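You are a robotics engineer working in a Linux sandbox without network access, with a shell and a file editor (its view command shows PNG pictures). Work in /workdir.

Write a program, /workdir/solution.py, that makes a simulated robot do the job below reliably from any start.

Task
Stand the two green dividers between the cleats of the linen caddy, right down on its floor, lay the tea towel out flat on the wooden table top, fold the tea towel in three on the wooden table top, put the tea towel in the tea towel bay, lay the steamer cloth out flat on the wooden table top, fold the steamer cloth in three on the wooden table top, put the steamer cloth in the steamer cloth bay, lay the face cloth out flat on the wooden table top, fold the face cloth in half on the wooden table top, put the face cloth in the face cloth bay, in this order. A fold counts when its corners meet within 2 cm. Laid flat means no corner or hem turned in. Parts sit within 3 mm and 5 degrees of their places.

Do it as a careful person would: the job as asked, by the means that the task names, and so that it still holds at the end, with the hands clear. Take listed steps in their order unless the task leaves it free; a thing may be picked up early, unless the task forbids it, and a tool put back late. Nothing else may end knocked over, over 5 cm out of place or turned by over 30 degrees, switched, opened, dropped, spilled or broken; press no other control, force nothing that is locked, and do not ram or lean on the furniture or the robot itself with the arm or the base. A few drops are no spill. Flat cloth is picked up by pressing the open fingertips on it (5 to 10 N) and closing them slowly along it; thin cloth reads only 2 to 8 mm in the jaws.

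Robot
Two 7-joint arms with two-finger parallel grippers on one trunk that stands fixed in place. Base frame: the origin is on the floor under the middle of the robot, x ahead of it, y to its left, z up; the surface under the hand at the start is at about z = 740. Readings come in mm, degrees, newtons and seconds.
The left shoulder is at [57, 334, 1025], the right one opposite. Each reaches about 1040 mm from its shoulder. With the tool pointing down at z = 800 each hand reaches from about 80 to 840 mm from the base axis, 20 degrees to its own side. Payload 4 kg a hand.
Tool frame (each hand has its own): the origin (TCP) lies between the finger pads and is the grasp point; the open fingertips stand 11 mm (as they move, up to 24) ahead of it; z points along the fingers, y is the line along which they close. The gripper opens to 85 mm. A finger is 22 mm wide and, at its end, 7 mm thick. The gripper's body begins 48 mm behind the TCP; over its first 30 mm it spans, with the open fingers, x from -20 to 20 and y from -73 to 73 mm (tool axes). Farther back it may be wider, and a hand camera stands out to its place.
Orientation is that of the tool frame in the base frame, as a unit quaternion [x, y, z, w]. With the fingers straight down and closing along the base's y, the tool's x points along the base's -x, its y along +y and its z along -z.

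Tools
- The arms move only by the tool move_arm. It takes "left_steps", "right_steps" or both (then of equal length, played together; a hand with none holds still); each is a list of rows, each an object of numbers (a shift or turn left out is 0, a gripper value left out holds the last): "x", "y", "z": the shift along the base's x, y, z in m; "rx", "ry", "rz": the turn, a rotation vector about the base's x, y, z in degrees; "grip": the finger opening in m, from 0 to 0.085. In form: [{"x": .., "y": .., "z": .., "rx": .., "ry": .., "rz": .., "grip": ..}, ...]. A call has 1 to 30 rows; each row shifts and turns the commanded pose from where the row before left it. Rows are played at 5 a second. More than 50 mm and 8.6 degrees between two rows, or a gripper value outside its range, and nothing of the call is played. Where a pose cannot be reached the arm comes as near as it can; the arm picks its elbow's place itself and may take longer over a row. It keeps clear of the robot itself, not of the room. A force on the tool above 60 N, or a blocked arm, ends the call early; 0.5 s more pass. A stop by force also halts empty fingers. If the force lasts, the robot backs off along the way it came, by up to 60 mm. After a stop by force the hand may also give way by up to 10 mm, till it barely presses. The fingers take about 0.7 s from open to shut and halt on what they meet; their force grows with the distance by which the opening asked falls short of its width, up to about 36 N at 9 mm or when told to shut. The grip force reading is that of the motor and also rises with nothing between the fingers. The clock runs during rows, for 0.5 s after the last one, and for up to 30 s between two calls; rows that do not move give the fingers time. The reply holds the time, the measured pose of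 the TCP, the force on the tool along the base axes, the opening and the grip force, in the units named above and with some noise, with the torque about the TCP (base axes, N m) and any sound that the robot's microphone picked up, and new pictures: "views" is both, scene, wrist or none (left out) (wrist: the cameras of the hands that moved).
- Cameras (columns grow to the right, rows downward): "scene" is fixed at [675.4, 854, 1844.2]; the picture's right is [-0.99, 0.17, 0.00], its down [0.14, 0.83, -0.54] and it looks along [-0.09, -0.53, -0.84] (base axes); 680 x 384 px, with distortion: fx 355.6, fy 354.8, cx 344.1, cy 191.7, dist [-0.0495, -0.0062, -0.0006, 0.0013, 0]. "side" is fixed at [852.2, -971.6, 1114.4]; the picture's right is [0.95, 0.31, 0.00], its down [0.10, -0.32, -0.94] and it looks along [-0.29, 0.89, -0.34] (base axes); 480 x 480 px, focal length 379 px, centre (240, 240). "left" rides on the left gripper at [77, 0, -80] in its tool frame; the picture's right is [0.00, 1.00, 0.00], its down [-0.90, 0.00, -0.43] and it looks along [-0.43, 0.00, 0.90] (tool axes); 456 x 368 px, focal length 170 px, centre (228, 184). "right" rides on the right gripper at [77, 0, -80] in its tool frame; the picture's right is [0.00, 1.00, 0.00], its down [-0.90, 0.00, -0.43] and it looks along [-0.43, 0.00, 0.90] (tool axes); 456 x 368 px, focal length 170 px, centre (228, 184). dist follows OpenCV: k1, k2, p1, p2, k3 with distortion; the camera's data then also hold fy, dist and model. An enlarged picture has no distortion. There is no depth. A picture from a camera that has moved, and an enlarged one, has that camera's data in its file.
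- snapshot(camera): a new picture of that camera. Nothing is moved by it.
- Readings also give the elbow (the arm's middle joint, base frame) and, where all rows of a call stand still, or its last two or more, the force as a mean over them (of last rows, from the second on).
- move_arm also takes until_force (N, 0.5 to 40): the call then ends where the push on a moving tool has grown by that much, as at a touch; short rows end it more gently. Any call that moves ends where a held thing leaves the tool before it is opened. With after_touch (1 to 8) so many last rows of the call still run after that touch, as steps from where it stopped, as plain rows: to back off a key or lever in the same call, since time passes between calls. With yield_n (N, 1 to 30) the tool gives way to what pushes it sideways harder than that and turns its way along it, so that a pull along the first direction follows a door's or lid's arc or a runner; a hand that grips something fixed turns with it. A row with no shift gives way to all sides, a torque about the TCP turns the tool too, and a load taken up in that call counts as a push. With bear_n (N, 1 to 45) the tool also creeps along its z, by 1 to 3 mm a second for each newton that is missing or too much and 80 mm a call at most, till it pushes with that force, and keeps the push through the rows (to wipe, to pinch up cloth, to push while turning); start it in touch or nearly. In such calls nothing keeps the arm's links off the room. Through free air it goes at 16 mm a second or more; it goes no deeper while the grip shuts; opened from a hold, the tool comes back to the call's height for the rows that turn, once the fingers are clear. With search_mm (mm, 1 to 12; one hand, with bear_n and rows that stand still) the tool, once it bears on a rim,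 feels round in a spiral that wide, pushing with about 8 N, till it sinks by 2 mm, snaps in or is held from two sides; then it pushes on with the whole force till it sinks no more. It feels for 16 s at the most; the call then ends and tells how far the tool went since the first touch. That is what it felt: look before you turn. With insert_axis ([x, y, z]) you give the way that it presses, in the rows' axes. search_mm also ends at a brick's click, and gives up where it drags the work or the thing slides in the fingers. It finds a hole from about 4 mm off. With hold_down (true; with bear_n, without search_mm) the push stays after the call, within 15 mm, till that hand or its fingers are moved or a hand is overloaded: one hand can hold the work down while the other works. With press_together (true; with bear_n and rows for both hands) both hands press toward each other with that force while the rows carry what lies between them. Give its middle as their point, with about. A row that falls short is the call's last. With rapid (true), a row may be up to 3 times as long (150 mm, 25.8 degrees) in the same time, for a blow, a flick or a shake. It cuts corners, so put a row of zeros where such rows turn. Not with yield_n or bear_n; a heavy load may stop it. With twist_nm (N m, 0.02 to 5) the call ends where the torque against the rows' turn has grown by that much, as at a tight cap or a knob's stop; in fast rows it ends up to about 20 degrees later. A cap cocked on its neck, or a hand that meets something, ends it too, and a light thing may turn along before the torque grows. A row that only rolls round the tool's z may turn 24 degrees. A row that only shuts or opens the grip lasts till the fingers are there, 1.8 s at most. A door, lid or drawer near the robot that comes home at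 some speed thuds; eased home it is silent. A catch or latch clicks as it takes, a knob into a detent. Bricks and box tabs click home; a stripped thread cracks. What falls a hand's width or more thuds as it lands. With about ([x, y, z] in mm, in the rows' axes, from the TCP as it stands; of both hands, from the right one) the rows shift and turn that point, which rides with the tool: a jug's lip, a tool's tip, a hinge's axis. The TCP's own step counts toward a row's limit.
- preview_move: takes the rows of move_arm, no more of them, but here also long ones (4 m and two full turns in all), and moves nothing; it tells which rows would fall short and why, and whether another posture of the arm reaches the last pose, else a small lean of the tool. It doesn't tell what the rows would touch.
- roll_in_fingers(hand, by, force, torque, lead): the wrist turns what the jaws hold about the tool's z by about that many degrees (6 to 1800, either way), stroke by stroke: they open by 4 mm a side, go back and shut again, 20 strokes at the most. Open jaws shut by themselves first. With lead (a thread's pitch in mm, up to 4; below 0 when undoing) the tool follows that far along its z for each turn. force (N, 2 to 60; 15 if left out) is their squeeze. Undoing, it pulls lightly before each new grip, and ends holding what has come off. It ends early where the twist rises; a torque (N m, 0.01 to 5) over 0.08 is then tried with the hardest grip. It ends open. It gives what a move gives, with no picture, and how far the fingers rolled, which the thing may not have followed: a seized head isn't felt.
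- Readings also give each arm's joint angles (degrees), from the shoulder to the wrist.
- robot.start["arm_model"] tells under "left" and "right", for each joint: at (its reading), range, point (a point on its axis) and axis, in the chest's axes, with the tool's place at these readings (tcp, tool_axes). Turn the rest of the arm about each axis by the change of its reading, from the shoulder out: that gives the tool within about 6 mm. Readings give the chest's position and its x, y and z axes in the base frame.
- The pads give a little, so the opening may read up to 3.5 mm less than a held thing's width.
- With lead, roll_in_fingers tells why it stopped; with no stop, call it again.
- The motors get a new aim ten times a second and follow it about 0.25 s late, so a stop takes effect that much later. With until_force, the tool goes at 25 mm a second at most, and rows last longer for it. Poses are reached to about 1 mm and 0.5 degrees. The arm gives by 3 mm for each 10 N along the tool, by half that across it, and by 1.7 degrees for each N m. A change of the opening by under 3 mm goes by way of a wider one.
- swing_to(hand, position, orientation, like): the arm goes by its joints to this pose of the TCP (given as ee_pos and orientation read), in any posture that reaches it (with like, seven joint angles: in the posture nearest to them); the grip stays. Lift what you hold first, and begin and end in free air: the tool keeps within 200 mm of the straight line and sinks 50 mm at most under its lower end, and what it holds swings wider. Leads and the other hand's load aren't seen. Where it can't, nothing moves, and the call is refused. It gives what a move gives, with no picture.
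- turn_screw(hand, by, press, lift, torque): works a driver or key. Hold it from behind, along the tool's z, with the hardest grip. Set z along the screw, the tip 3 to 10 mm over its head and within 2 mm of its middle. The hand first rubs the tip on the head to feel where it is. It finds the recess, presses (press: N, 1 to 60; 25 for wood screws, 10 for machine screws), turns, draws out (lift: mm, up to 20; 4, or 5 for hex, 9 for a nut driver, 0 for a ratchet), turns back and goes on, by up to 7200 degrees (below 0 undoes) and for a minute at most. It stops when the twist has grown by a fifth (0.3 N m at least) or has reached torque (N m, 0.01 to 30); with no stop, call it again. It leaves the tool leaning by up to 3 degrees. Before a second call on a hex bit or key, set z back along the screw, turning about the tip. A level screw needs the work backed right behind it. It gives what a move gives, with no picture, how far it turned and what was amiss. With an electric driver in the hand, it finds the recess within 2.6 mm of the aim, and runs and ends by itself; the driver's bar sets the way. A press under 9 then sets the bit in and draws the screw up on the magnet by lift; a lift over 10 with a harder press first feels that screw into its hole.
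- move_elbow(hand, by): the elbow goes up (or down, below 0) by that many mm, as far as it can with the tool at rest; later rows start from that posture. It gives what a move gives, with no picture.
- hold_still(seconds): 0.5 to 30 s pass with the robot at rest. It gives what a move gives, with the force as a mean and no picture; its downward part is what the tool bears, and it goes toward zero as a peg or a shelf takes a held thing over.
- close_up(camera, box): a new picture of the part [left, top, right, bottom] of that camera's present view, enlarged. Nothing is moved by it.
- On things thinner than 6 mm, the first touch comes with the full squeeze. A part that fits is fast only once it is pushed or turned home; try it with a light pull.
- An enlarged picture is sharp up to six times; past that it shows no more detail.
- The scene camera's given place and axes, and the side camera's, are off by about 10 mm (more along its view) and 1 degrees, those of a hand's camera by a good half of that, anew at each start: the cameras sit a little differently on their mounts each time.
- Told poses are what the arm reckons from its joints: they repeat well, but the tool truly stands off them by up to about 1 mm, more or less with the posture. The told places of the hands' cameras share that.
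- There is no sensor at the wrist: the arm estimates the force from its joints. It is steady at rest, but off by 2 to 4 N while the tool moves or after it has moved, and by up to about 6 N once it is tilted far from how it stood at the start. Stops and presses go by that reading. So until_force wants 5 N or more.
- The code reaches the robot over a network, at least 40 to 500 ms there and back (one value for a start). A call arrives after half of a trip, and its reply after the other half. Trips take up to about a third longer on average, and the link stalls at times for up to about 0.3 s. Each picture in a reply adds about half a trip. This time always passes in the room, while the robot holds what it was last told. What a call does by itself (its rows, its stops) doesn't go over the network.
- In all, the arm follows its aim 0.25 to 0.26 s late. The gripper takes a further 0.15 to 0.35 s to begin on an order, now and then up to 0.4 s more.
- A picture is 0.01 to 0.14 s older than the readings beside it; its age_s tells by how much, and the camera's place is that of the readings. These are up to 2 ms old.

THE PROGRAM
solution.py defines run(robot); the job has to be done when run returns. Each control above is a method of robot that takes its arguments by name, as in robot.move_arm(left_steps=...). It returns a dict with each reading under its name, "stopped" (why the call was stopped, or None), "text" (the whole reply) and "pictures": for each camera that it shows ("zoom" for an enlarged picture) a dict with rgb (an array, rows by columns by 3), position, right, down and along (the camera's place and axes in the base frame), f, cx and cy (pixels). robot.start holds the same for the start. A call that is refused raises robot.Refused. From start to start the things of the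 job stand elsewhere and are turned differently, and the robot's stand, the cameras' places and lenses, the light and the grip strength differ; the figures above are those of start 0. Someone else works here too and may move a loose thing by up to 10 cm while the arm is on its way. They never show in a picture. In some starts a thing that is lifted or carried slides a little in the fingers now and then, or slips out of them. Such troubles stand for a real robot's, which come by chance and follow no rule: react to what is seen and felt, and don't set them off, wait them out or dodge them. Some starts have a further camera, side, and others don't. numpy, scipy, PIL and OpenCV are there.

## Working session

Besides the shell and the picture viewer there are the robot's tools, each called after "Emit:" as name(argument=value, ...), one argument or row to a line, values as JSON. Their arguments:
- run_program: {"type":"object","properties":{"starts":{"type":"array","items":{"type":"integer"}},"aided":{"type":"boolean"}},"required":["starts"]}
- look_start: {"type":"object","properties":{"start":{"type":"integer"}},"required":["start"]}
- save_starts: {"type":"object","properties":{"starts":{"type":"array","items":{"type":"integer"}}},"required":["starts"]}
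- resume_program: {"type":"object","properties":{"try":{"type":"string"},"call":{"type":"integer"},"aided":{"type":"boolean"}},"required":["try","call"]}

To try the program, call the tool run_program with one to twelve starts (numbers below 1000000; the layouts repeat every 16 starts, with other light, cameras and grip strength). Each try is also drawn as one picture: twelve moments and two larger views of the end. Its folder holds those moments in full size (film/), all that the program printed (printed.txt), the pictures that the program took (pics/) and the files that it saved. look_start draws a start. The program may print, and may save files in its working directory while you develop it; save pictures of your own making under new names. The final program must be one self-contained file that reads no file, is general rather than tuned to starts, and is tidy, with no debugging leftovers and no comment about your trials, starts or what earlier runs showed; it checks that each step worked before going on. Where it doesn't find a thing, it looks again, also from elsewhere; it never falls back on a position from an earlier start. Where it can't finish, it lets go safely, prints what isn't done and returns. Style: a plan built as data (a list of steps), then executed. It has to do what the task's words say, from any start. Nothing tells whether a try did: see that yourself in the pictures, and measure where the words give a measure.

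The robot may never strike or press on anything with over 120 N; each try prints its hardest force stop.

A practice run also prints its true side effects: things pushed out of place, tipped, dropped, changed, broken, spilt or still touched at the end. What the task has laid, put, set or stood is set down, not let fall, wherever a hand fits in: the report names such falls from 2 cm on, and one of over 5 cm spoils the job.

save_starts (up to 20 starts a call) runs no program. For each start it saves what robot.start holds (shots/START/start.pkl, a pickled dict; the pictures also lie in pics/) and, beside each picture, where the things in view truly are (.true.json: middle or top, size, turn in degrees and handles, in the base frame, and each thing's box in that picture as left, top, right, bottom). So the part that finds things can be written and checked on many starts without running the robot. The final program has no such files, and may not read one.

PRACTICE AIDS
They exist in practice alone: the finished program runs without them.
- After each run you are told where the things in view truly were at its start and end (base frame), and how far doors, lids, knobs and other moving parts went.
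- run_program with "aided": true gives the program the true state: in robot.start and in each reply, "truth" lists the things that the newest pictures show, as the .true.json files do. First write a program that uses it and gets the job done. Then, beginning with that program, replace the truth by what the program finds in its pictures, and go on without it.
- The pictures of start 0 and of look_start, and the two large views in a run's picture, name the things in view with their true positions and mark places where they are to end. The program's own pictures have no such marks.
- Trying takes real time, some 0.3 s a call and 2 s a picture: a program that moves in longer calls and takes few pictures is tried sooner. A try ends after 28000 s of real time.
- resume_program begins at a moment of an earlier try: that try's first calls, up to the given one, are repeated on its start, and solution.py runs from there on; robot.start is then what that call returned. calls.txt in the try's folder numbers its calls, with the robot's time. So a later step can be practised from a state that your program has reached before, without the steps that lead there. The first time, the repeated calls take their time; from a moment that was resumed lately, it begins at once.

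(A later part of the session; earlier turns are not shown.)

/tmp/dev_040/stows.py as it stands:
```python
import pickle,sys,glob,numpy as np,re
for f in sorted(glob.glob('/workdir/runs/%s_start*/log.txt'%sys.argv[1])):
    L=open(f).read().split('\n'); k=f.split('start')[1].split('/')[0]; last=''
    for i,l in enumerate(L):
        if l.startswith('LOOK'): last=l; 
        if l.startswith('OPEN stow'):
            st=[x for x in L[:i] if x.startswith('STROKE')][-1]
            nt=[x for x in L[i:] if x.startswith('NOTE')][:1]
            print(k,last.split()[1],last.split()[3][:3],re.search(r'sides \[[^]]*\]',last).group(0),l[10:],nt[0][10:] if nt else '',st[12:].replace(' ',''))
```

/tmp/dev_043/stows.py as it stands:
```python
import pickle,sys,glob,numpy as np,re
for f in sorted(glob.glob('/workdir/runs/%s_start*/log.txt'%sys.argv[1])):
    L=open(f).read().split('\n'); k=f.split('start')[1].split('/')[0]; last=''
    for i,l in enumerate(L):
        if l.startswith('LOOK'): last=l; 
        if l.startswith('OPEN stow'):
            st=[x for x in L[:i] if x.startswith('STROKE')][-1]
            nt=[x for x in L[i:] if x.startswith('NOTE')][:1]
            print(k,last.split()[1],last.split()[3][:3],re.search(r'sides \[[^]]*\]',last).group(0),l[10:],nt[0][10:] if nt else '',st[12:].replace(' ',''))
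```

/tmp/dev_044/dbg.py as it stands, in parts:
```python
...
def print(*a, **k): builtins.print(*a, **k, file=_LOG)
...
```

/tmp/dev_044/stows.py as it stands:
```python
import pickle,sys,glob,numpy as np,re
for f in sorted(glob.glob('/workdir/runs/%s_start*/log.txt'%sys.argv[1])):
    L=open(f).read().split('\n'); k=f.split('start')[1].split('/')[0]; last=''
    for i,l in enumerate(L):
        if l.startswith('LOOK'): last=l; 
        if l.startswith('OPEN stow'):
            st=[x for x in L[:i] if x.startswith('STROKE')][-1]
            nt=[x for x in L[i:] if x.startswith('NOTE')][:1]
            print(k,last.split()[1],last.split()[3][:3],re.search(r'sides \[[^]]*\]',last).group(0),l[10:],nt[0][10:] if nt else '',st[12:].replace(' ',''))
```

```bash
cd /workdir; python3 dev/foldstat.py 044; python3 dev/stows.py 044
```

```text
fac 80.23 L  247  233 | bottom hem moved  -86  -97 | hem-hem   20   12 | outline beyond bottom hem  103  115 | behind top hem    3    4 | sideways   -5    1
fac 83.5  L  248  246 | bottom hem moved -105  -89 | hem-hem    7    4 | outline beyond bottom hem  116  112 | behind top hem    5    4 | sideways    6    4
fac 86.19 L  246  245 | bottom hem moved -106  -95 | hem-hem   10   13 | outline beyond bottom hem  116  111 | behind top hem    2    4 | sideways   -6   -5
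fac 86.9  L  247  244 | bottom hem moved -114 -107 | hem-hem    3    6 | outline beyond bottom hem  121  118 | behind top hem    4    3 | sideways    3   -2
fac 89.4  L  238  247 | bottom hem moved -106 -111 | hem-hem    3    7 | outline beyond bottom hem  116  116 | behind top hem    8    5 | sideways   -8   -8
ste 81.16 L  254  253 | bottom hem moved    1   -8 | hem-hem   71   63 | outline beyond bottom hem    6   15 | behind top hem   10   10 | sideways   -1   -2
ste 82.14 L  248  233 | bottom hem moved    8   11 | hem-hem   77   70 | outline beyond bottom hem    1    0 | behind top hem   10   16 | sideways   -6   -1
ste 82.21 L  251  250 | bottom hem moved    1   -3 | hem-hem   56   73 | outline beyond bottom hem   -3    2 | behind top hem   23    6 | sideways    5    4
ste 82.6  L  252  249 | bottom hem moved    5    7 | hem-hem   77   72 | outline beyond bottom hem    3    6 | behind top hem    9   10 | sideways    4    1
ste 85.15 L  250  251 | bottom hem moved   -4   -2 | hem-hem   78   60 | outline beyond bottom hem   13   17 | behind top hem   -2   14 | sideways    9    2
ste 85.7  L  252  243 | bottom hem moved   -5   15 | hem-hem   64   68 | outline beyond bottom hem    6    1 | behind top hem   16    3 | sideways    1    4
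ste 88.38 L  234  246 | bottom hem moved    4    8 | hem-hem   66   75 | outline beyond bottom hem    6   -5 | behind top hem   15   15 | sideways   -2    0
ste 88.9  L  248  246 | bottom hem moved   18    6 | hem-hem   80   75 | outline beyond bottom hem   -1    0 | behind top hem    7   13 | sideways   -1   -1
ste 89.26 L  243  255 | bottom hem moved    1    4 | hem-hem   67   71 | outline beyond bottom hem   10   11 | behind top hem   14    3 | sideways   -3   -2
ste 91.8  L  253  254 | bottom hem moved   16    9 | hem-hem   79   79 | outline beyond bottom hem    4  -11 | behind top hem    6   16 | sideways   -2    1
tea 81.7  L  372  380 | bottom hem moved   -6   -2 | hem-hem  105   95 | outline beyond bottom hem   17    8 | behind top hem   17   31 | sideways    7    7
tea 83.13 L  369  382 | bottom hem moved   11   -4 | hem-hem  100  121 | outline beyond bottom hem   11   -1 | behind top hem   24    8 | sideways  -13   -7
tea 83.23 L  385  380 | bottom hem moved   -4   -8 | hem-hem  115  109 | outline beyond bottom hem   10   15 | behind top hem   11   -4 | sideways    3   -1
tea 86.28 L  380  359 | bottom hem moved    3    6 | hem-hem  113  108 | outline beyond bottom hem    5    1 | behind top hem   13   14 | sideways    1   -3
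tea 87.9  L  375  378 | bottom hem moved   -3    6 | hem-hem  109  106 | outline beyond bottom hem   10    6 | behind top hem   16   19 | sideways    4    7
tea 89.16 L  379  380 | bottom hem moved   -6   -7 | hem-hem  109  114 | outline beyond bottom hem   12    7 | behind top hem   13    9 | sideways    7   -5
tea 90.22 L  375  363 | bottom hem moved    6   23 | hem-hem  118  109 | outline beyond bottom hem    0   13 | behind top hem   11    1 | sideways   11   15
80 25 fac sides [130. 255. 125. 246.] [6.4, 8.5]  [(5.3, 25), (6.9, 16)] [('left',[367.0,172.0],-86,8),('right',[381.0,-24.0],-86,8)]turn-5end[704.-260.]cost139
81 9 tea sides [133. 260. 140. 251.] [2.4, 3.2]  [(2.4, 23), (3.2, 38)] [('right',[490.0,144.0],89,8),('left',[495.0,354.0],89,8)]turn1end[412.-107.]cost46
81 18 ste sides [ 87. 260.  88. 260.] [8.8, 2.8]  [(8.0, 37), (2.0, 38)] [('right',[481.0,145.0],92,8),('left',[475.0,354.0],92,8)]turn-2end[542.-107.]cost45
81 19 ste sides [ 81. 257.  87. 261.] [3.2, 2.0]  [(3.2, 38), (2.0, 38)] [('right',[468.0,149.0],95,8),('left',[448.0,354.0],95,8)]turn-5end[539.-107.]cost46
82 8 ste sides [ 89. 260.  89. 260.] [4.4, 4.1]  [(2.4, 30), (3.7, 20)] [('left',[552.0,301.0],-89,8),('right',[556.0,91.0],-89,8)]turn-1end[468.-158.]cost46
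82 9 ste sides [ 90. 260.  84. 259.] [2.4, 4.1]  [(2.4, 30), (3.1, 30)] [('left',[556.0,296.0],-86,8),('right',[570.0,88.0],-86,8)]turn-4end[470.-159.]cost46
82 16 ste sides [ 88. 257.  86. 259.] [2.7, 2.7]  [(2.4, 30), (2.4, 30)] [('left',[570.0,301.0],86,8),('right',[556.0,92.0],86,8)]turn4end[469.-158.]cost47
82 17 ste sides [ 78. 255. 100. 255.] [2.7, 3.1]  [(2.4, 30), (2.4, 30)] [('left',[595.0,301.0],85,8),('right',[576.0,97.0],85,8)]turn6end[474.-159.]cost47
82 23 ste sides [ 81. 262.  76. 252.] [3.7, 2.7]  [(3.1, 21), (2.4, 29)] [('right',[493.0,88.0],92,8),('left',[487.0,300.0],92,8)]turn-1end[487.-159.]cost46
82 24 ste sides [ 83. 252.  88. 260.] [6.8, 2.7]  [(6.5, 21), (2.4, 30)] [('right',[478.0,91.0],92,8),('left',[470.0,293.0],92,8)]turn-2end[489.-159.]cost47
83 7 fac sides [120. 254. 128. 249.] [6.6, 7.7]  [(4.9, 29), (7.7, 27)] [('left',[397.0,198.0],-93,8),('right',[388.0,-1.0],-93,8)]turn3end[702.-259.]cost140
83 15 tea sides [134. 254. 128. 266.] [3.1, 7.3]  [(3.1, 25), (6.3, 24)] [('left',[609.0,192.0],-86,8),('right',[623.0,-24.0],-86,8)]turn-4end[395.-258.]cost44
83 25 tea sides [121. 261. 135. 257.] [8.8, 6.3]  [(8.4, 29), (6.3, 16)] [('right',[488.0,-8.0],-93,8),('left',[498.0,203.0],-93,8)]turn3end[456.-258.]cost46
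85 9 ste sides [ 86. 257.  74. 262.] [8.4, 2.8]  [(2.1, 30), (2.4, 31)] [('left',[593.0,262.0],83,8),('right',[567.0,52.0],83,8)]turn7end[529.-211.]cost48
85 10 ste sides [ 75. 263.  82. 255.] [7.3, 3.1]  [(1.8, 31), (2.8, 30)] [('left',[612.0,253.0],-95,8),('right',[595.0,49.0],-95,8)]turn5end[529.-211.]cost47
85 17 ste sides [ 90. 262.  91. 258.] [3.5, 2.1]  [(3.5, 31), (2.1, 30)] [('left',[563.0,266.0],-89,8),('right',[568.0,59.0],-89,8)]turn-1end[521.-211.]cost45
85 18 ste sides [ 90. 263.  79. 255.] [8.0, 2.8]  [(7.3, 25), (2.4, 31)] [('left',[579.0,267.0],-92,8),('right',[573.0,62.0],-92,8)]turn2end[527.-211.]cost46
86 11 fac sides [127. 251. 128. 251.] [8.0, 6.1]  [(5.1, 25), (4.8, 27)] [('left',[398.0,195.0],-92,8),('right',[392.0,-6.0],-92,8)]turn3end[693.-251.]cost120
86 21 fac sides [128. 253. 128. 252.] [6.4, 6.4]  [(6.1, 27), (4.8, 44)] [('left',[377.0,192.0],-89,8),('right',[381.0,-10.0],-89,8)]turn0end[693.-251.]cost119
86 30 tea sides [123. 246. 131. 257.] [8.3, 4.0]  [(2.4, 33), (4.0, 36)] [('right',[474.0,-2.0],-94,8),('left',[487.0,193.0],-94,8)]turn5end[450.-255.]cost47
87 11 tea sides [135. 245. 131. 264.] [5.9, 3.1]  [(4.3, 23), (2.7, 36)] [('left',[612.0,200.0],-92,8),('right',[607.0,-14.0],-92,8)]turn2end[394.-260.]cost45
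87 12 tea sides [123. 256. 138. 259.] [9.0, 3.1]  [(4.3, 36), (3.1, 36)] [('left',[623.0,197.0],-89,8),('right',[624.0,-12.0],-89,8)]turn-1end[398.-259.]cost44
88 11 ste sides [ 87. 259.  89. 263.] [2.9, 2.9]  [(2.9, 38), (2.3, 37)] [('left',[546.0,224.0],-79,8),('right',[588.0,15.0],-79,8)]turn-12end[571.-261.]cost47
88 12 ste sides [ 96. 262.  72. 258.] [2.9, 7.2]  [(2.9, 28), (6.8, 23)] [('left',[564.0,227.0],-80,8),('right',[601.0,22.0],-80,8)]turn-10end[578.-261.]cost64
89 6 fac sides [127. 253. 127. 249.] [6.0, 8.4]  [(5.2, 25), (6.0, 28)] [('left',[401.0,283.0],91,8),('right',[403.0,85.0],91,8)]turn-1end[698.-159.]cost85
89 18 tea sides [130. 245. 134. 259.] [7.6, 5.6]  [(4.0, 40), (4.4, 25)] [('right',[501.0,86.0],-87,8),('left',[491.0,280.0],-87,8)]turn-3end[459.-158.]cost47
89 28 ste sides [ 85. 264.  90. 257.] [6.8, 3.6]  [(2.0, 39), (3.2, 30)] [('right',[490.0,90.0],82,8),('left',[519.0,302.0],82,8)]turn7end[590.-159.]cost48
89 29 ste sides [ 88. 258.  82. 258.] [2.4, 4.0]  [(2.4, 30), (2.8, 40)] [('right',[473.0,95.0],81,8),('left',[504.0,301.0],81,8)]turn8end[589.-159.]cost48
90 24 tea sides [124. 262. 128. 255.] [9.3, 8.4]  [(8.7, 22), (4.5, 21)] [('right',[471.0,-21.0],-98,8),('left',[501.0,190.0],-98,8)]turn8end[358.-261.]cost49
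91 10 ste sides [ 85. 260.  89. 254.] [3.3, 2.2]  [(3.3, 41), (2.2, 25)] [('right',[489.0,96.0],93,8),('left',[478.0,306.0],93,8)]turn-4end[493.-161.]cost47
```

```bash
cd /workdir; S=200 H=200 python3 dev/looks.py 6 044/81:17-20 044/82:7-10 044/82:16-18 044/82:23-25 044/85:9-11 044/85:17-19 044/88:11-13 044/89:28-30 044/91:10-11; python3 dev/stows.py 043 | cut -c1-100; ls dev
```

```text
50 20 fac sides [128. 251. 127. 251.] [8.3, 4.7]  [(7.6, 30), (4.7, 43)] [('left',[371.0,284.0],92,8
58 10 ste sides [ 92. 258.  73. 260.] [2.5, 8.4]  [(2.5, 32), (2.5, 32)] [('left',[558.0,203.0],-90,
58 11 ste sides [ 83. 263.  93. 254.] [2.5, 8.4]  [(2.5, 32), (2.5, 32)] [('left',[576.0,201.0],-89,
58 12 ste sides [ 86. 259.  93. 256.] [2.8, 8.1]  [(2.5, 32), (2.5, 32)] [('left',[601.0,199.0],-88,
58 26 ste sides [ 78. 269.  94. 259.] [2.5, 2.5]   [('right',[490.0,-20.0],-94,8),('left',[507.0,198
58 27 ste sides [ 94. 264.  81. 261.] [2.5, 2.8]   [('right',[471.0,-22.0],-101,8),('left',[513.0,18
58 28 ste sides [ 91. 263.  91. 261.] [8.4, 2.5]   [('right',[452.0,-18.0],-102,8),('left',[495.0,19
62 11 fac sides [128. 250. 127. 251.] [7.7, 5.8]  [(6.7, 20), (5.1, 25)] [('left',[409.0,192.0],-89,
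62 28 tea sides [121. 262. 136. 252.] [8.3, 2.9]  [(2.6, 37), (3.5, 36)] [('right',[499.0,-1.0],-88,
62 29 tea sides [141. 252. 124. 261.] [3.2, 3.5]  [(2.6, 37), (3.5, 36)] [('right',[484.0,3.0],-86,8
62 30 tea sides [146. 252. 131. 260.] [2.6, 3.5]  [(2.6, 37), (3.5, 36)] [('right',[472.0,1.0],-88,8
62 40 tea sides [125. 262. 130. 257.] [3.8, 9.3]  [(3.5, 23), (9.3, 36)] [('right',[457.0,-41.0],-98
64 10 ste sides [ 90. 259.  88. 257.] [2.7, 3.2]  [(2.7, 21), (3.2, 20)] [('left',[573.0,198.0],-90,
65 8 fac sides [130. 253. 123. 248.] [10.4, 12.3]  [(10.1, 20), (11.2, 22)] [('left',[365.0,328.0],9
65 25 tea sides [135. 260. 132. 260.] [3.2, 3.6]  [(3.2, 23), (3.2, 23)] [('right',[480.0,135.0],90,
65 35 ste sides [ 86. 260.  90. 260.] [3.6, 3.6]  [(3.2, 22), (3.2, 23)] [('right',[491.0,128.0],90,
67 9 ste sides [ 90. 259.  87. 260.] [3.7, 7.5]  [(3.7, 22), (4.1, 22)] [('left',[571.0,203.0],-90,8
67 26 fac sides [129. 252. 128. 250.] [7.1, 11.2]  [(5.1, 22), (10.9, 22)] [('left',[390.0,201.0],-9
68 12 fac sides [126. 252. 130. 252.] [8.4, 6.5]  [(5.3, 26), (4.8, 42)] [('left',[383.0,184.0],-89,
68 31 tea sides [132. 259. 136. 253.] [3.1, 4.3]  [(3.1, 33), (3.6, 28)] [('right',[479.0,-15.0],-92
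69 11 tea sides [139. 259. 136. 258.] [3.6, 4.3]  [(3.2, 20), (4.0, 25)] [('right',[489.0,36.0],-92,
69 28 ste sides [ 86. 261.  86. 253.] [2.9, 4.0]  [(3.2, 26), (3.6, 26)] [('left',[559.0,252.0],-90,
69 29 ste sides [ 92. 265.  93. 252.] [4.0, 3.6]  [(3.2, 26), (3.6, 26)] [('left',[577.0,255.0],-93,
71 33 fac sides [128. 253. 128. 253.] [6.8, 10.4]  [(6.5, 24), (10.0, 29)] [('left',[398.0,216.0],85
75 24 tea sides [130. 260. 133. 259.] [3.6, 2.6]  [(4.0, 25), (4.0, 38)] [('right',[508.0,66.0],-83,
75 25 tea sides [129. 257. 130. 259.] [4.3, 4.0]  [(4.0, 25), (4.0, 38)] [('right',[498.0,65.0],-84,
75 38 ste sides [ 82. 264.  88. 256.] [2.6, 8.2]  [(3.3, 27), (2.3, 38)] [('right',[492.0,82.0],87,8
75 39 ste sides [ 76. 258.  85. 266.] [3.3, 2.3]  [(3.3, 27), (2.3, 38)] [('right',[500.0,87.0],-84,
75 40 ste sides [ 74. 259.  85. 265.] [3.3, 2.3]  [(3.3, 27), (2.3, 38)] [('right',[487.0,86.0],-80,
75 41 ste sides [ 80. 254.  79. 267.] [3.3, 2.3]  [(3.3, 27), (2.3, 38)] [('right',[476.0,88.0],-77,
77 20 fac sides [129. 252. 122. 248.] [5.6, 8.0]  [(5.2, 28), (6.0, 18)] [('left',[394.0,234.0],-91,
an1.py
an2.py
an3.py
an4.py
an5.py
an6.py
an7.py
an8.py
an9.py
base.py
both.sh
corners.py
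dbg.py
dv.py
e1.py
e2.py
e3.py
e4.py
e5.py
e6.py
e7.py
e8.py
ed.py
folds.py
foldstat.py
grips.py
lib.py
lk.sh
looks.py
mends.py
mock.py
mont.py
old_p5_cloth.py
p0_head.py
p1_arms.py
p2_view.py
p3_bench.py
p4_dividers.py
p5_shape.py
p6_grip.py
p7_cloth.py
p8_plan.py
r1.py
r2.py
rs.py
seq.py
slips.py
stows.py
v1.py
v2.py
v3.py
x10.py
x11.py
x12.py
x13.py
x14.py
x15.py
x5.py
x7.py
x8.py
x9.py
```

View /tmp/m.png

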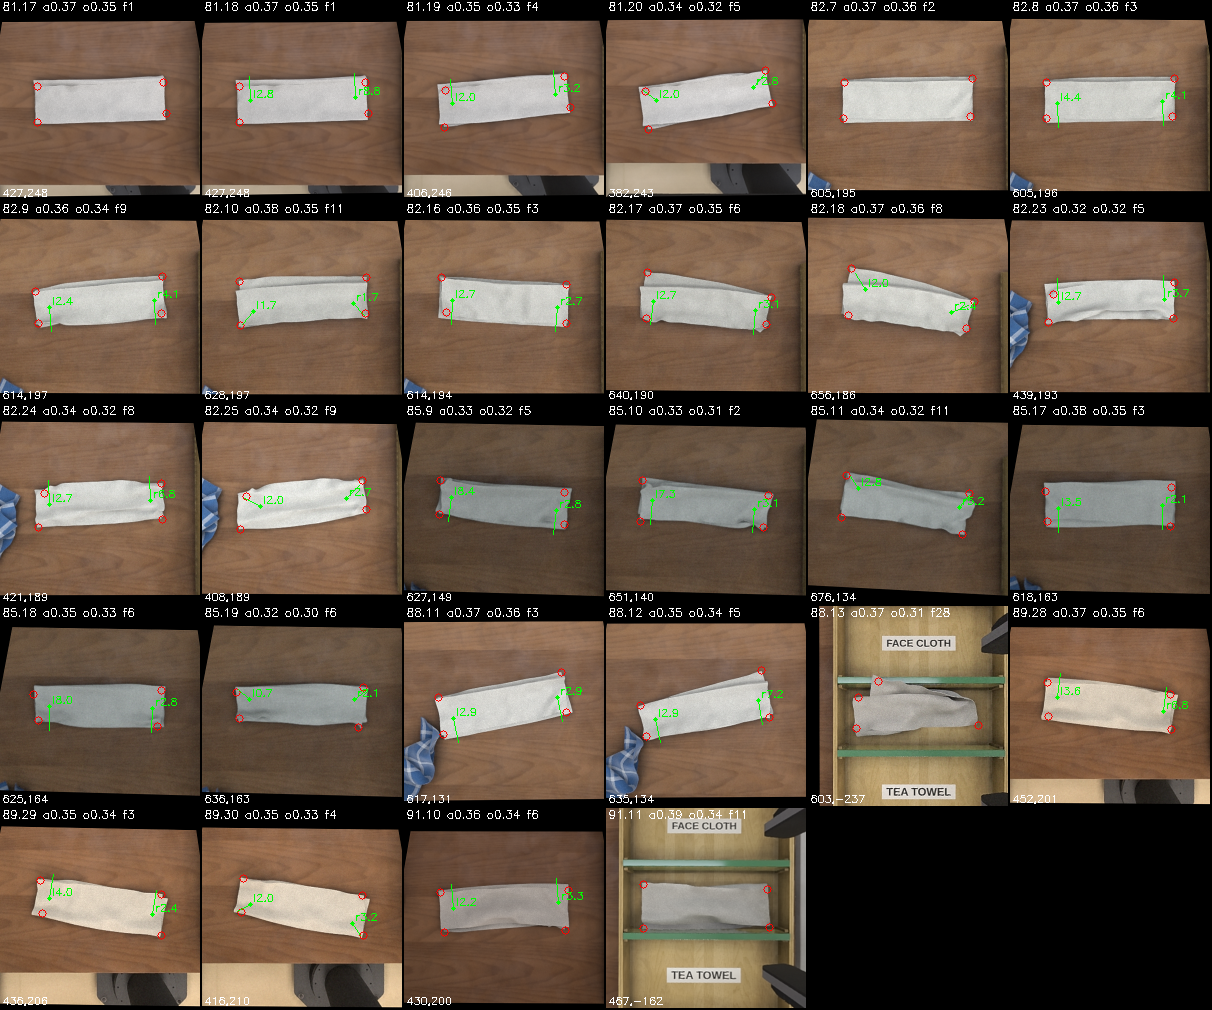

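```bash
cd /workdir; for f in x12 x13 x14 x15 rs; do echo "--- $f"; cat dev/$f.py | cut -c1-220; done; cat dev/looks.py
```

```text
--- x12
@guarded
def run(robot):
    b, cloth = resumed(robot, '038/37', 6); b.seated = set(SLOTS)
    s = look(b, cloth, 'start')
    say(turn_over(b, cloth, s)); s = look(b, cloth, 'flip')
    globals()['make_room'] = lambda *a: None
    globals()['T_END'] = robot.start['clock'] + 190
    lay_flat(b, cloth); fold(b, cloth); note(b, cloth, 'folded')
    try: stow(b, cloth)
    except Trouble as e: say(e)
    note(b, cloth, 'stowed')
--- x13
def pinch_test(b, cloth, corner, variants):
    for depth, opening, swivel, force, tilt in variants:
        shape = find_cloth(b, cloth)
        tip = min(shape.tips, key=lambda t: length(t.xy - corner)); inward = turned(tip.inward, swivel)
        hold = Hold(tip.xy + tip.inward * depth, inward); bite = Bite(opening, tilt, 0, force=force)
        opts = finger_options(b, shape, 'left', hold, bite, middle_of([hold], bite), [Station(middle_of([hold], bite), 50)])
        grip = Grip(b, [min(opts, key=lambda o: o[0])[1]], [Station(middle_of([hold], bite), 50)], 0)
        b.doubted = shape.centre
        try:
            grip.take(cloth, shape, 20); o = b.arms.opening('left')
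            z = b.robot.close_up(camera='left', box=[138, 140, 318, 285])
            b.arms.move({'left': raised(b.arms.aim['left'], 50)}); b.robot.snapshot(camera='scene')
            say((depth, opening, swivel, force, tilt), 'held', o, b.arms.opening('left'), np.array(b.robot.truth[cloth.name][0]['own_corners'])[:, 2].max() - 740)
            b.arms.move({'left': raised(b.arms.aim['left'], -50)}); grip.unpinch(cloth)
        except Trouble as e: say((depth, opening, swivel, force, tilt), e)
--- x14
SHOTS = []
def note(b, cloth, tag, grip=None, where=None):
    robot = b.robot
    if grip:
        p = np.mean([tips_of(b.arms.measured(h)) for h in grip.fingers], 0) - 30 * UP
        SHOTS.append(robot.zoom('scene', p, 130)['pictures']['zoom']['rgb'])
        h = list(grip.fingers)[0]
        SHOTS.append(robot.snapshot(camera=h)['pictures'][h]['rgb'])
    robot.snapshot(camera='scene')
    c = np.array(robot.truth[cloth.name][0]['own_corners']).astype(int)
    say(tag, str(c.tolist()).replace(' ', ''), [round(length(c[k] - c[k - 1])) for k in range(4)], grip and [b.arms.opening(h) for h in grip.fingers] or '')
def dump(rows=2):
    cv2.imwrite('/tmp/m.png', np.vstack([np.hstack([cv2.resize(i, (300, round(300 * i.shape[0] / i.shape[1]))) if k else cv2.resize(i, (300, 170)) for i in SHOTS[k::2]]) for k in (0, 1)])[..., ::-1])
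def ends_grip(b, cloth, shape, goal, angle, floor, opening=44., out=8, tilt=4., force=7., sag=40):
    f = np.roll(shape.frame, -np.argmin(shape.sides[:2]), 0)
    ends = [(f[0] + f[1]) / 2, (f[2] + f[3]) / 2]; along = unit(ends[1] - ends[0])
    holds = [Hold(ends[0] - out * along, along), Hold(ends[1] + out * along, -along)]
    bite = Bite(opening, tilt, 0, force=force)
    middle = middle_of(holds, bite); span = length(ends[1] - ends[0]) + 2 * out - 2 * opening
    turn = wrap(angle + 90 - heading(along), 180)
    route = [Station(middle, 60, 0, span - sag), Station(middle, 130, 0, span - sag), Station(goal, 130, turn, span - sag), Station(goal, floor + 50, turn, span - sag), Station(goal, floor + 25, turn, span - sag / 4), St
    return choose_grip(b, shape, holds, bite, [(0, route)])
def ends_test(b, cloth, **k):
    shape = find_cloth(b, cloth); note(b, cloth, 'before'); bay = bay_of(b, cloth)
    grip = ends_grip(b, cloth, shape, bay.centre, bay.angle, CADDY_FLOOR, **k)
    grip.take(cloth, shape, 22); note(b, cloth, 'pinched', grip)
    grip.carry(grip.route[:2], 120); note(b, cloth, 'hanging', grip)
    grip.carry(grip.route[2:], 120); note(b, cloth, 'down', grip)
    for f in grip.fingers.values(): f.hold = f.hold._replace(floor=CADDY_FLOOR + 2 * cloth.thickness)
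    grip.bite = grip.bite._replace(opening=26)
    grip.unpinch(cloth, grip.route[-1].turn); note(b, cloth, 'off', grip)
    s = cloth_in_bay(b, cloth); say(np.round(s.sides)); dump()
def edge_grip(b, cloth, shape, lead, inset, opening, out, tilt, force):
    e = np.argmax((shape.frame + np.roll(shape.frame, -1, 0)) @ lead); a, c = np.roll(shape.frame, -e, 0)[:2]; along = unit(c - a)
    holds = [Hold(corner + side * inset * along - out * across(along), across(along)) for corner, side in ((a, 1), (c, -1))]
    return choose_grip(b, shape, holds, Bite(opening, tilt, 0, force=force))
def bite_test(b, cloth, lead, variants):
    rows = []
    for v in variants:
        shape = find_cloth(b, cloth); note(b, cloth, 'before %s' % np.round(shape.sides))
        grip = edge_grip(b, cloth, shape, lead, *v); arms = b.arms; row = {h: [] for h in HANDS}
        def shot():
            for h in HANDS: row[h].append(cv2.resize(b.robot.close_up(camera=h, box=[168, 180, 288, 277])['pictures']['zoom']['rgb'], (170, 137)))
        grip.hover(grip.bite.opening)
        ops = [*np.arange(grip.bite.opening, 3.9, -5.0), 0.0, 0.0]
        grip.stroke(ops[:4], 2 + 1.5 * cloth.thickness, grip.bite.force); shot()
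        zs = [round(arms.measured(h).pos[2] - t.opened(ops[3]).pos[2], 1) for h, t in grip.touches.items()]
        for part in (ops[3:6], ops[5:]):
            arms.move({h: [Pose(arms.aim[h].pos + t.opened(o).pos - t.opened(part[0]).pos + (k / 50, 0, 0), None, o) for k, o in enumerate(part[1:], 1)] for h, t in grip.touches.items()}, 50, bear_n=grip.bite.force); sho
        say(v, zs, [arms.opening(h) for h in HANDS])
        now = dict(arms.aim)
        arms.move({h: raised(p, 25) for h, p in now.items()}, 60); shot(); say([arms.opening(h) for h in HANDS])
        arms.move({h: raised(p, 3) for h, p in now.items()}, 60)
        grip.smooth_down(16 * lead)
        rows.append(np.hstack(row['left'] + row['right']))
    cv2.imwrite('/tmp/m.png', np.vstack(rows)[..., ::-1])
--- x15
def hem_grip(b, cloth, shape, flip=False, flat=0.0):
    fault = turned_in(shape)[0]
    k = int(np.argmin(np.linalg.norm(shape.frame - fault.xy, axis=1)))
    area, margin = work_area(b), 0.7 * inset(cloth)
    hang, near = cloth.length - margin, area.point((-0.15 * area.size[0] - 0.35 * cloth.length, 0))
    lays = [(0, near + (margin + 14) * AHEAD, -AHEAD, hang), (10, near + (hang + flat) * AHEAD, AHEAD, hang)]
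    best = None
    for i in (k + 1, k + 2):
        tips = [min(shape.tips, key=lambda t: length(t.xy - shape.frame[j % 4])) for j in (i, i + 1)]
        holds, bite = corner_holds(b, cloth, tips)
        routes = hang_routes(middle_of(holds, bite), across(unit(holds[1].xy - holds[0].xy)) * (-1 if flip else 1), lays)
        if flat:
            for _, r in routes:
                way = unit(r[-1].xy - r[4].xy)
                r[3] = r[4] = r[4]._replace(xy=r[4].xy - flat * way, z=hang + 6)
                r[5] = r[5]._replace(z=hang - 34, xy=r[5].xy + 20 * way)
        g = choose_grip(b, shape, holds, bite, routes)
        if g and (best is None or g.cost < best.cost): best = g
    return best, hang, margin
def look(b, cloth, tag):
    s = find_cloth(b, cloth); note(b, cloth, '%s fault %d sides %s' % (tag, turned_in(s)[0].depth, np.round(s.sides))); return s
def rub(b, cloth, shape, force, dist=45, start=8):
    f = turned_in(shape)[0]; p = f.xy + f.inward * (f.depth + start)
    hand = 'left' if p[1] > 100 else 'right'
    pose = b.stance(hand, at(p, b.z), b.arms.azimuth(hand, p) + wrap(heading(f.inward) - b.arms.azimuth(hand, p), 180), 0.0, level=True)
    b.travel({h: b.rest(h) for h in HANDS} | {hand: raised(pose, 40, 0.0)})
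    b.arms.move({hand: raised(pose, 8)}, 100); b.arms.move({hand: [Pose()] * 6}, bear_n=force)
    b.arms.move({hand: shifted(b.arms.aim[hand], at(dist * f.inward, 0))}, 30, bear_n=force)
    b.arms.move({hand: raised(b.arms.aim[hand], 70)})
def relay(b, cloth, shape, flip=False, flat=0.0):
    grip, hang, margin = hem_grip(b, cloth, shape, flip, flat)
    grip.take(cloth, shape, 35); grip.carry(grip.route[:4], 250)
    span = grip.stretch(grip.route[3], cloth.length - 2 * margin + 25)
    note(b, cloth, 'hanging at %s' % np.round(grip.route[3].xy))
    down = [s._replace(span=span) for s in grip.route[4:]]
    if not flip: return lay_down(b, cloth, grip, down, hang, [True, True], True)
    grip.carry(down, 200); way = unit(down[-1].xy - down[0].xy); note(b, cloth, 'down', grip)
    grip.let_go(10 * way); b.places[cloth] = down[-1].xy - way * 100
--- rs
def resumed(robot, run, look):
    k = int(run.split('/')[1])
    class R:
        def __getattr__(s, n): return getattr(robot, n)
    r = R(); st = pickle.load(open('/workdir/shots/%d/start.pkl' % (k % 16), 'rb'))
    r.start = dict({a: st[a] for a in ('arm_model', 'chest position')}, **robot.start)
    spy = Spy(r); b = Bench(spy)
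    D = pickle.load(open('/workdir/runs/%s_start%s/looks.pkl' % tuple(run.split('/')), 'rb')); d = D[look]
    b.mount['left'] = [e for e in D if not e['bay']][0]['mount']
    if any(e['bay'] for e in D): b.mount['right'] = [e for e in D if e['bay']][0]['mount']
    (b.low, b.high), b.caddy, b.z = d['table'], Box(*d['caddy']), d['z']
    cloth = [c for c in CLOTHS if c.name == d['name']][0]
    b.places[cloth] = (d['low'] + d['high']) / 2
    return b, cloth
def guarded(f):
    def run(robot):
        try: f(robot)
        except Enough: pass
        except Exception as e: print(traceback.format_exc()); say('FAIL', repr(e)[:200])
    return run
exec(open('/workdir/dev/lib.py').read())
def shape_of(d):
    cl=[c for c in CLOTHS if c.name==d['name']][0]
    class B: caddy=Box(*d['caddy'])
    p=Plan(View(d['pic'],d['mount']), d['low'], d['high']-0.4, d['z']+cl.thickness, 0.8)
    if d.get('bay'): return cl, Shape(p, max(itertools.islice(blobs(fabric(p, cl)), 4), key=lambda m: (m & p.inside(bay_of(B,cl).corners())).sum()))
    return cl, cloth_on_table(B, p, cl)
def draw(d, tag, size=270, half=240):
    cl,s=shape_of(d); m=(s.outline.min(0)+s.outline.max(0))/2; cell=2*half/size
    v=View(d['pic'],d['mount']); p=Plan(v,m-half,m+half,d['z']+cl.thickness,cell/2)
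    im=cv2.resize(p.rgb[::-1,::-1],(size,size),interpolation=cv2.INTER_AREA).copy()
    P=lambda xy: tuple(np.int32(np.round((m+half-np.asarray(xy)[:2])[::-1]/cell)).tolist())
    if d['truth']:
        for q in d['truth']['own_corners']: cv2.circle(im,P(q),4,(255,0,0))
    for acts,op,res in d['acts']:
        for (h,xy,inw),r in zip(acts,res):
            col=(0,255,0) if r>0.5 else (255,255,0)
            cv2.line(im,P(xy),P(xy-inw*max(op,5)),col,1); cv2.circle(im,P(xy),2,col,-1); cv2.putText(im,'%s%.1f'%(h[0],r),P(xy+(6,-6)),0,0.35,col)
    cv2.putText(im,'%s a%.2f o%.2f f%d'%(tag,s.area/cl.length/cl.width,d['truth']['lies_open'] if d['truth'] else 0,turned_in(s)[0][0]),(2,10),0,0.38,(255,255,255))
    cv2.putText(im,'%d,%d'%tuple(m),(2,size-4),0,0.35,(255,255,255))
    return im
if __name__=='__main__':
    ims=[]; size=int(os.environ.get('S',250)); half=int(os.environ.get('H',240))
    for a in sys.argv[2:]:
        r,*rest=a.split(':'); D=pickle.load(open('/workdir/runs/%s_start%s/looks.pkl'%tuple(r.split('/')),'rb'))
        ks=range(len(D)) if not rest else [k for part in rest[0].split(',') for k in (range(int(part.split('-')[0]),min(len(D),int(part.split('-')[-1])+1)))]
        ims+=[draw(D[k],'%s.%d'%(r.split('/')[1],k),size,half) for k in ks]
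    show(ims,int(sys.argv[1]))
```

```bash
cd /workdir; S=200 H=230 python3 dev/looks.py 6 044/80:25-26 044/81:9-10 044/83:7-8 044/83:15-16 044/83:25-26 044/86:11-12 044/86:21-22 044/86:30-31 044/87:11-13 044/89:6-7 044/89:18-19 044/90:24-25 044/91:10-11; grep -h "LOOK.* stow" runs/044_start{80,83,86,90,91,88}/log.txt | cut -c1-200
```

```text
LOOK 25 stow face cloth area 0.56 sides [130. 255. 125. 246.] fault 7 [[517, -37, 743], [494, 209, 744], [474, 211, 750], [505, -34, 743]] open 0.51 top 770 sides [12, 247, 21, 247]
LOOK 26 stow face cloth area 0.52 sides [118. 261. 125. 248.] fault 16 [[763, -398, 752], [798, -152, 757], [792, -138, 754], [780, -385, 749]] open 0.53 top 769 sides [22, 249, 16, 247]
LOOK 7 stow face cloth area 0.54 sides [120. 254. 128. 249.] fault 6 [[510, -33, 749], [529, 213, 757], [522, 219, 743], [506, -27, 743]] open 0.50 top 769 sides [9, 247, 17, 247]
LOOK 8 stow face cloth area 0.50 sides [120. 251. 121. 247.] fault 16 [[772, -392, 757], [794, -146, 763], [796, -142, 749], [769, -390, 749]] open 0.50 top 774 sides [9, 247, 15, 249]
LOOK 15 stow tea towel area 0.35 sides [134. 254. 128. 266.] fault 8 [[745, 218, 741], [756, -35, 743], [657, -47, 754], [625, 204, 756]] open 0.34 top 766 sides [122, 253, 100, 253]
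LOOK 16 stow tea towel area 0.37 sides [117. 260. 152. 256.] fault 10 [[509, -139, 761], [488, -392, 750], [382, -390, 754], [362, -138, 747]] open 0.36 top 774 sides [148, 254, 106, 253]
LOOK 25 stow tea towel area 0.35 sides [121. 261. 135. 257.] fault 5 [[366, 223, 742], [373, -31, 741], [482, -32, 749], [481, 216, 747]] open 0.32 top 767 sides [115, 254, 109, 248]
LOOK 26 stow tea towel area 0.37 sides [150. 250. 117. 274.] fault 23 [[359, -124, 747], [347, -376, 747], [494, -380, 770], [474, -138, 757]] open 0.35 top 770 sides [116, 252, 149, 243]
LOOK 11 stow face cloth area 0.56 sides [127. 251. 128. 251.] fault 5 [[530, 212, 752], [527, 211, 743], [516, -36, 743], [522, -32, 746]] open 0.52 top 767 sides [244, 10, 247, 8]
LOOK 12 stow face cloth area 0.38 sides [ 97. 189. 136. 200.] fault 29 [[706, -100, 789], [687, -106, 770], [748, -245, 749], [751, -237, 753]] open 0.33 top 816 sides [149, 28, 153, 9]
LOOK 21 stow face cloth area 0.56 sides [128. 253. 128. 252.] fault 4 [[500, -33, 743], [513, -31, 745], [511, 218, 754], [501, 214, 745]] open 0.51 top 765 sides [247, 13, 249, 14]
LOOK 22 stow face cloth area 0.52 sides [123. 257. 123. 248.] fault 16 [[775, -371, 749], [779, -363, 755], [753, -115, 759], [768, -126, 760]] open 0.53 top 773 sides [245, 11, 249, 19]
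LOOK 30 stow tea towel area 0.34 sides [123. 246. 131. 257.] fault 6 [[467, 211, 758], [451, -27, 764], [343, -33, 741], [354, 217, 743]] open 0.33 top 764 sides [114, 239, 111, 250]
LOOK 24 stow tea towel area 0.34 sides [124. 262. 128. 255.] fault 6 [[367, 223, 741], [351, -7, 746], [459, -35, 741], [485, 211, 756]] open 0.32 top 767 sides [120, 231, 112, 248]
LOOK 25 stow tea towel area 0.35 sides [132. 252. 129. 268.] fault 12 [[281, -111, 792], [323, -147, 747], [387, -379, 747], [383, -143, 769]] open 0.34 top 792 sides [109, 71, 241, 237]
LOOK 10 stow steamer cloth area 0.36 sides [ 85. 260.  89. 254.] fault 6 [[387, 79, 742], [466, 73, 747], [462, 328, 751], [383, 320, 746]] open 0.34 top 762 sides [241, 79, 255, 80]
LOOK 11 stow steamer cloth area 0.39 sides [ 97. 251.  98. 259.] fault 11 [[429, -288, 749], [505, -284, 758], [515, -36, 755], [427, -37, 759]] open 0.34 top 767 sides [251, 77, 248, 88]
LOOK 11 stow steamer cloth area 0.37 sides [ 87. 259.  89. 263.] fault 3 [[562, 253, 751], [606, 8, 750], [686, 17, 741], [636, 264, 741]] open 0.36 top 761 sides [75, 249, 81, 252]
LOOK 12 stow steamer cloth area 0.35 sides [ 96. 262.  72. 258.] fault 5 [[576, 254, 763], [613, 9, 747], [707, 24, 741], [637, 267, 741]] open 0.34 top 763 sides [66, 248, 95, 253]
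LOOK 13 stow steamer cloth area 0.37 sides [ 99. 254. 122. 280.] fault 28 [[559, -133, 769], [565, -378, 747], [653, -177, 800], [622, -137, 747]] open 0.31 top 801 sides [67, 246, 226, 73]
```

View /tmp/m.png

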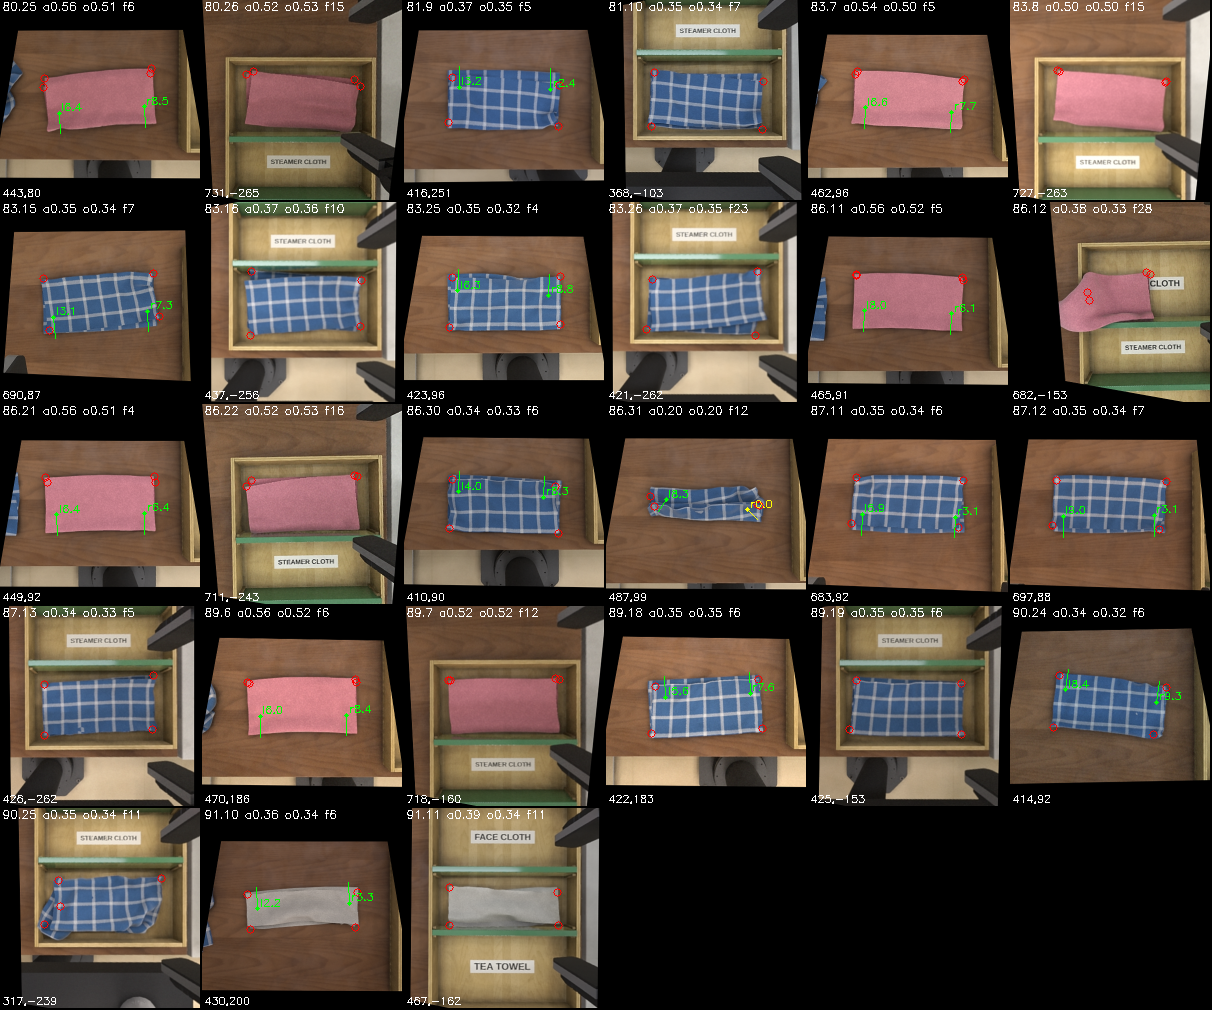

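```bash
cd /workdir; cat > dev/stows2.py <<'E'
import sys,glob,re,numpy as np,ast
for run in sys.argv[1:]:
  for f in sorted(glob.glob('/workdir/runs/%s_start*/log.txt'%run)):
    L=open(f).read().split('\n'); k=f.split('start')[1].split('/')[0]
    idx=[i for i,l in enumerate(L) if l.startswith('LOOK')]
    for a,b in zip(idx,idx[1:]):
        if ' stow ' not in L[a]: continue
        seg=L[a:b]
        if not any(l.startswith('STROKE take') for l in seg): continue
        ops=[re.findall(r'([LR]) \[([^\]]*)\] F\[[^\]]*\] o([\d.-]+)/(\d+)',l) for l in seg if l.startswith('  #') and 'move_arm' in l]
        st=[i for i,l in enumerate(seg) if l.startswith('OPEN')][0]
        n0=sum(1 for l in seg[:st] if l.startswith('  #') and 'move_arm' in l)-1
        tr={h:[float(o[2]) for row in ops[n0:] for o in row if o[0]==h] for h in 'LR'}
        tr={h:[v for v in t[:7] if v<13] for h,t in tr.items()}
        if any(l.startswith('STROKE unpinch') for l in seg): continue
        def ends(l):
            c=np.array(ast.literal_eval(re.search(r'(\[\[.*\]\])',l).group(1)))[:,:2]
            s=[np.linalg.norm(c[i]-c[i-1]) for i in range(4)]; j=int(s[0]+s[2]>s[1]+s[3])
            return c,j
        c,j=ends(L[a]); c2,_=ends(L[b])
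        E=sorted([(c[i][1],round(np.linalg.norm(c[i]-c[i-1])),round(np.linalg.norm(c2[i]-c2[i-1]))) for i in (j,j+2)],reverse=True)
        w=[round(np.linalg.norm(c2[i]-c2[i-1])) for i in (1-j,3-j)]
        print(run,k,L[a].split()[1],L[a].split()[3][:3],'| L %3d>%3d'%E[0][1:],tr['L'],'| R %3d>%3d'%E[1][1:],tr['R'],'hems',w)
E
python3 dev/stows2.py 040 043 044 | sort -k4,4
```

```text
043 50 20 fac | L   6> 11 [8.3, 7.6, 7.6, 7.6] | R   6> 11 [4.7, 4.7, 4.7, 4.7] hems [243, 243]
043 62 11 fac | L   9> 16 [7.7, 6.7, 6.4, 6.4] | R  11> 11 [5.8, 5.1, 5.1, 5.1] hems [247, 248]
043 65 8 fac | L   7> 10 [10.4, 10.1, 8.7, 8.7] | R   5> 19 [12.3, 11.2, 11.2, 11.2, 11.2] hems [247, 248]
043 67 26 fac | L   5>  6 [7.1, 5.1, 5.1, 5.1, 4.8] | R   8>  8 [11.2, 10.9, 10.9, 10.9] hems [246, 247]
043 68 12 fac | L  11>  2 [8.4, 5.3, 5.3, 5.3, 4.3] | R   3>  3 [6.5, 4.8, 4.8, 4.8] hems [246, 249]
043 71 33 fac | L   5>  4 [6.8, 6.5, 5.6, 5.6] | R   8>  7 [10.4, 10.0, 10.0, 10.0] hems [248, 247]
043 77 20 fac | L   8>  9 [5.6, 5.2, 5.2, 5.2] | R   8> 11 [8.0, 6.4, 6.0, 6.0, 4.8, 4.8] hems [250, 245]
044 80 25 fac | L  20> 15 [6.4, 5.3, 5.3, 5.3] | R  12> 21 [8.5, 6.9, 6.9, 6.9, 6.4, 6.4] hems [248, 247]
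044 83 7 fac | L   9>  4 [6.6, 4.9, 4.9, 4.9, 4.9] | R   7>  4 [7.7, 7.7, 7.7, 7.7] hems [247, 249]
044 86 11 fac | L   3> 20 [8.0, 5.1, 4.8, 4.8] | R   7>  9 [6.1, 4.8, 4.8, 4.5] hems [144, 152]
044 86 21 fac | L  11> 19 [6.4, 6.1, 5.6, 5.6] | R  13>  9 [6.4, 4.8, 4.5, 4.5] hems [245, 249]
044 89 6 fac | L   4>  4 [6.0, 5.2, 5.2, 5.2] | R   8>  9 [8.4, 6.0, 6.0, 6.0, 5.6] hems [250, 245]
043 58 12 ste | L  93>159 [2.8, 2.5, 2.5, 2.5, 2.5] | R  77> 86 [8.1, 2.5, 2.5, 2.5, 2.5, 2.5] hems [237, 202]
043 64 10 ste | L  75> 82 [2.7, 2.7, 2.7, 2.7] | R  80> 86 [3.2, 3.2, 3.2, 3.2] hems [248, 252]
043 65 35 ste | L  83> 79 [3.6, 3.2, 3.2, 3.2] | R  83> 89 [3.6, 3.2, 3.2, 3.2] hems [239, 251]
043 67 9 ste | L  81> 88 [3.7, 3.7, 3.7, 3.7] | R  83> 79 [7.5, 4.1, 4.1, 4.1, 4.1] hems [250, 254]
043 69 29 ste | L  87> 93 [4.0, 3.2, 3.2, 3.6] | R  80> 81 [3.6, 3.6, 3.6, 3.6] hems [256, 229]
043 75 41 ste | L  75> 81 [2.3, 2.3, 2.3, 2.3, 12.5, 12.5, 12.5] | R  68> 66 [3.3, 3.3, 3.3, 3.3] hems [245, 254]
044 88 12 ste | L  62> 63 [2.9, 2.9, 2.9, 2.9] | R  95>219 [7.2, 6.8, 6.8, 6.8] hems [245, 51]
044 91 10 ste | L  79> 88 [2.2, 2.2, 2.2, 2.2, 12.6, 12.6, 12.6] | R  79> 76 [3.3, 3.3, 3.3, 3.3] hems [251, 248]
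043 62 30 tea | L 126> 89 [3.5, 3.5, 3.5, 3.5] | R 144>290 [2.6, 2.6, 2.6, 2.6, 2.6] hems [37, 242]
043 62 40 tea | L 119>139 [9.3, 9.3, 9.0, 9.0] | R 115>117 [3.8, 3.5, 3.5, 3.5] hems [244, 239]
043 65 25 tea | L 109>140 [3.6, 3.2, 3.2, 3.2, 3.2] | R 114>134 [3.2, 3.2, 3.2, 3.2] hems [251, 250]
043 68 31 tea | L 115>119 [4.3, 3.6, 3.6, 3.6] | R 111>127 [3.1, 3.1, 2.9, 2.9] hems [257, 238]
043 69 11 tea | L 112>116 [4.3, 4.0, 4.0, 4.0, 4.0] | R 103>120 [3.6, 3.2, 3.2, 3.2] hems [255, 247]
043 75 25 tea | L  81> 84 [4.0, 4.0, 4.0, 4.0] | R 108>110 [4.3, 4.0, 4.0, 4.0] hems [245, 242]
044 81 9 tea | L 105>125 [3.2, 3.2, 3.2, 3.2] | R  95>111 [2.4, 2.4, 2.4, 2.4, 12.4, 12.4, 12.4] hems [256, 252]
044 83 15 tea | L 121>147 [3.1, 3.1, 3.1, 3.1] | R 100>106 [7.3, 6.3, 6.3, 6.3] hems [254, 253]
044 83 25 tea | L 115>116 [6.3, 6.3, 6.3, 6.3, 6.3, 6.3] | R 109>147 [8.8, 8.4, 8.4, 3.5] hems [252, 243]
044 86 30 tea | L 113> 23 [4.0, 4.0, 4.0, 4.0, 4.0] | R 108>  6 [8.3, 2.4, 2.4, 2.4, 2.4, 2.4] hems [243, 247]
044 87 12 tea | L 103>116 [9.0, 4.3, 4.3, 4.3, 4.3] | R 110>126 [3.1, 3.1, 3.1, 3.1] hems [251, 249]
044 89 18 tea | L 109>113 [5.6, 4.4, 4.4, 4.8] | R 114>117 [7.6, 4.8, 4.0, 4.0, 4.0, 4.0] hems [241, 257]
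044 90 24 tea | L 119>107 [8.4, 4.5, 4.5, 4.5, 4.5] | R 112>241 [9.3, 8.7, 8.7, 2.7] hems [55, 236]
```

```bash
cd /workdir; S=200 H=175 python3 dev/looks.py 7 044/87:18-35 044/88:17-37 044/91:18-20
```

```text
(no output)
```

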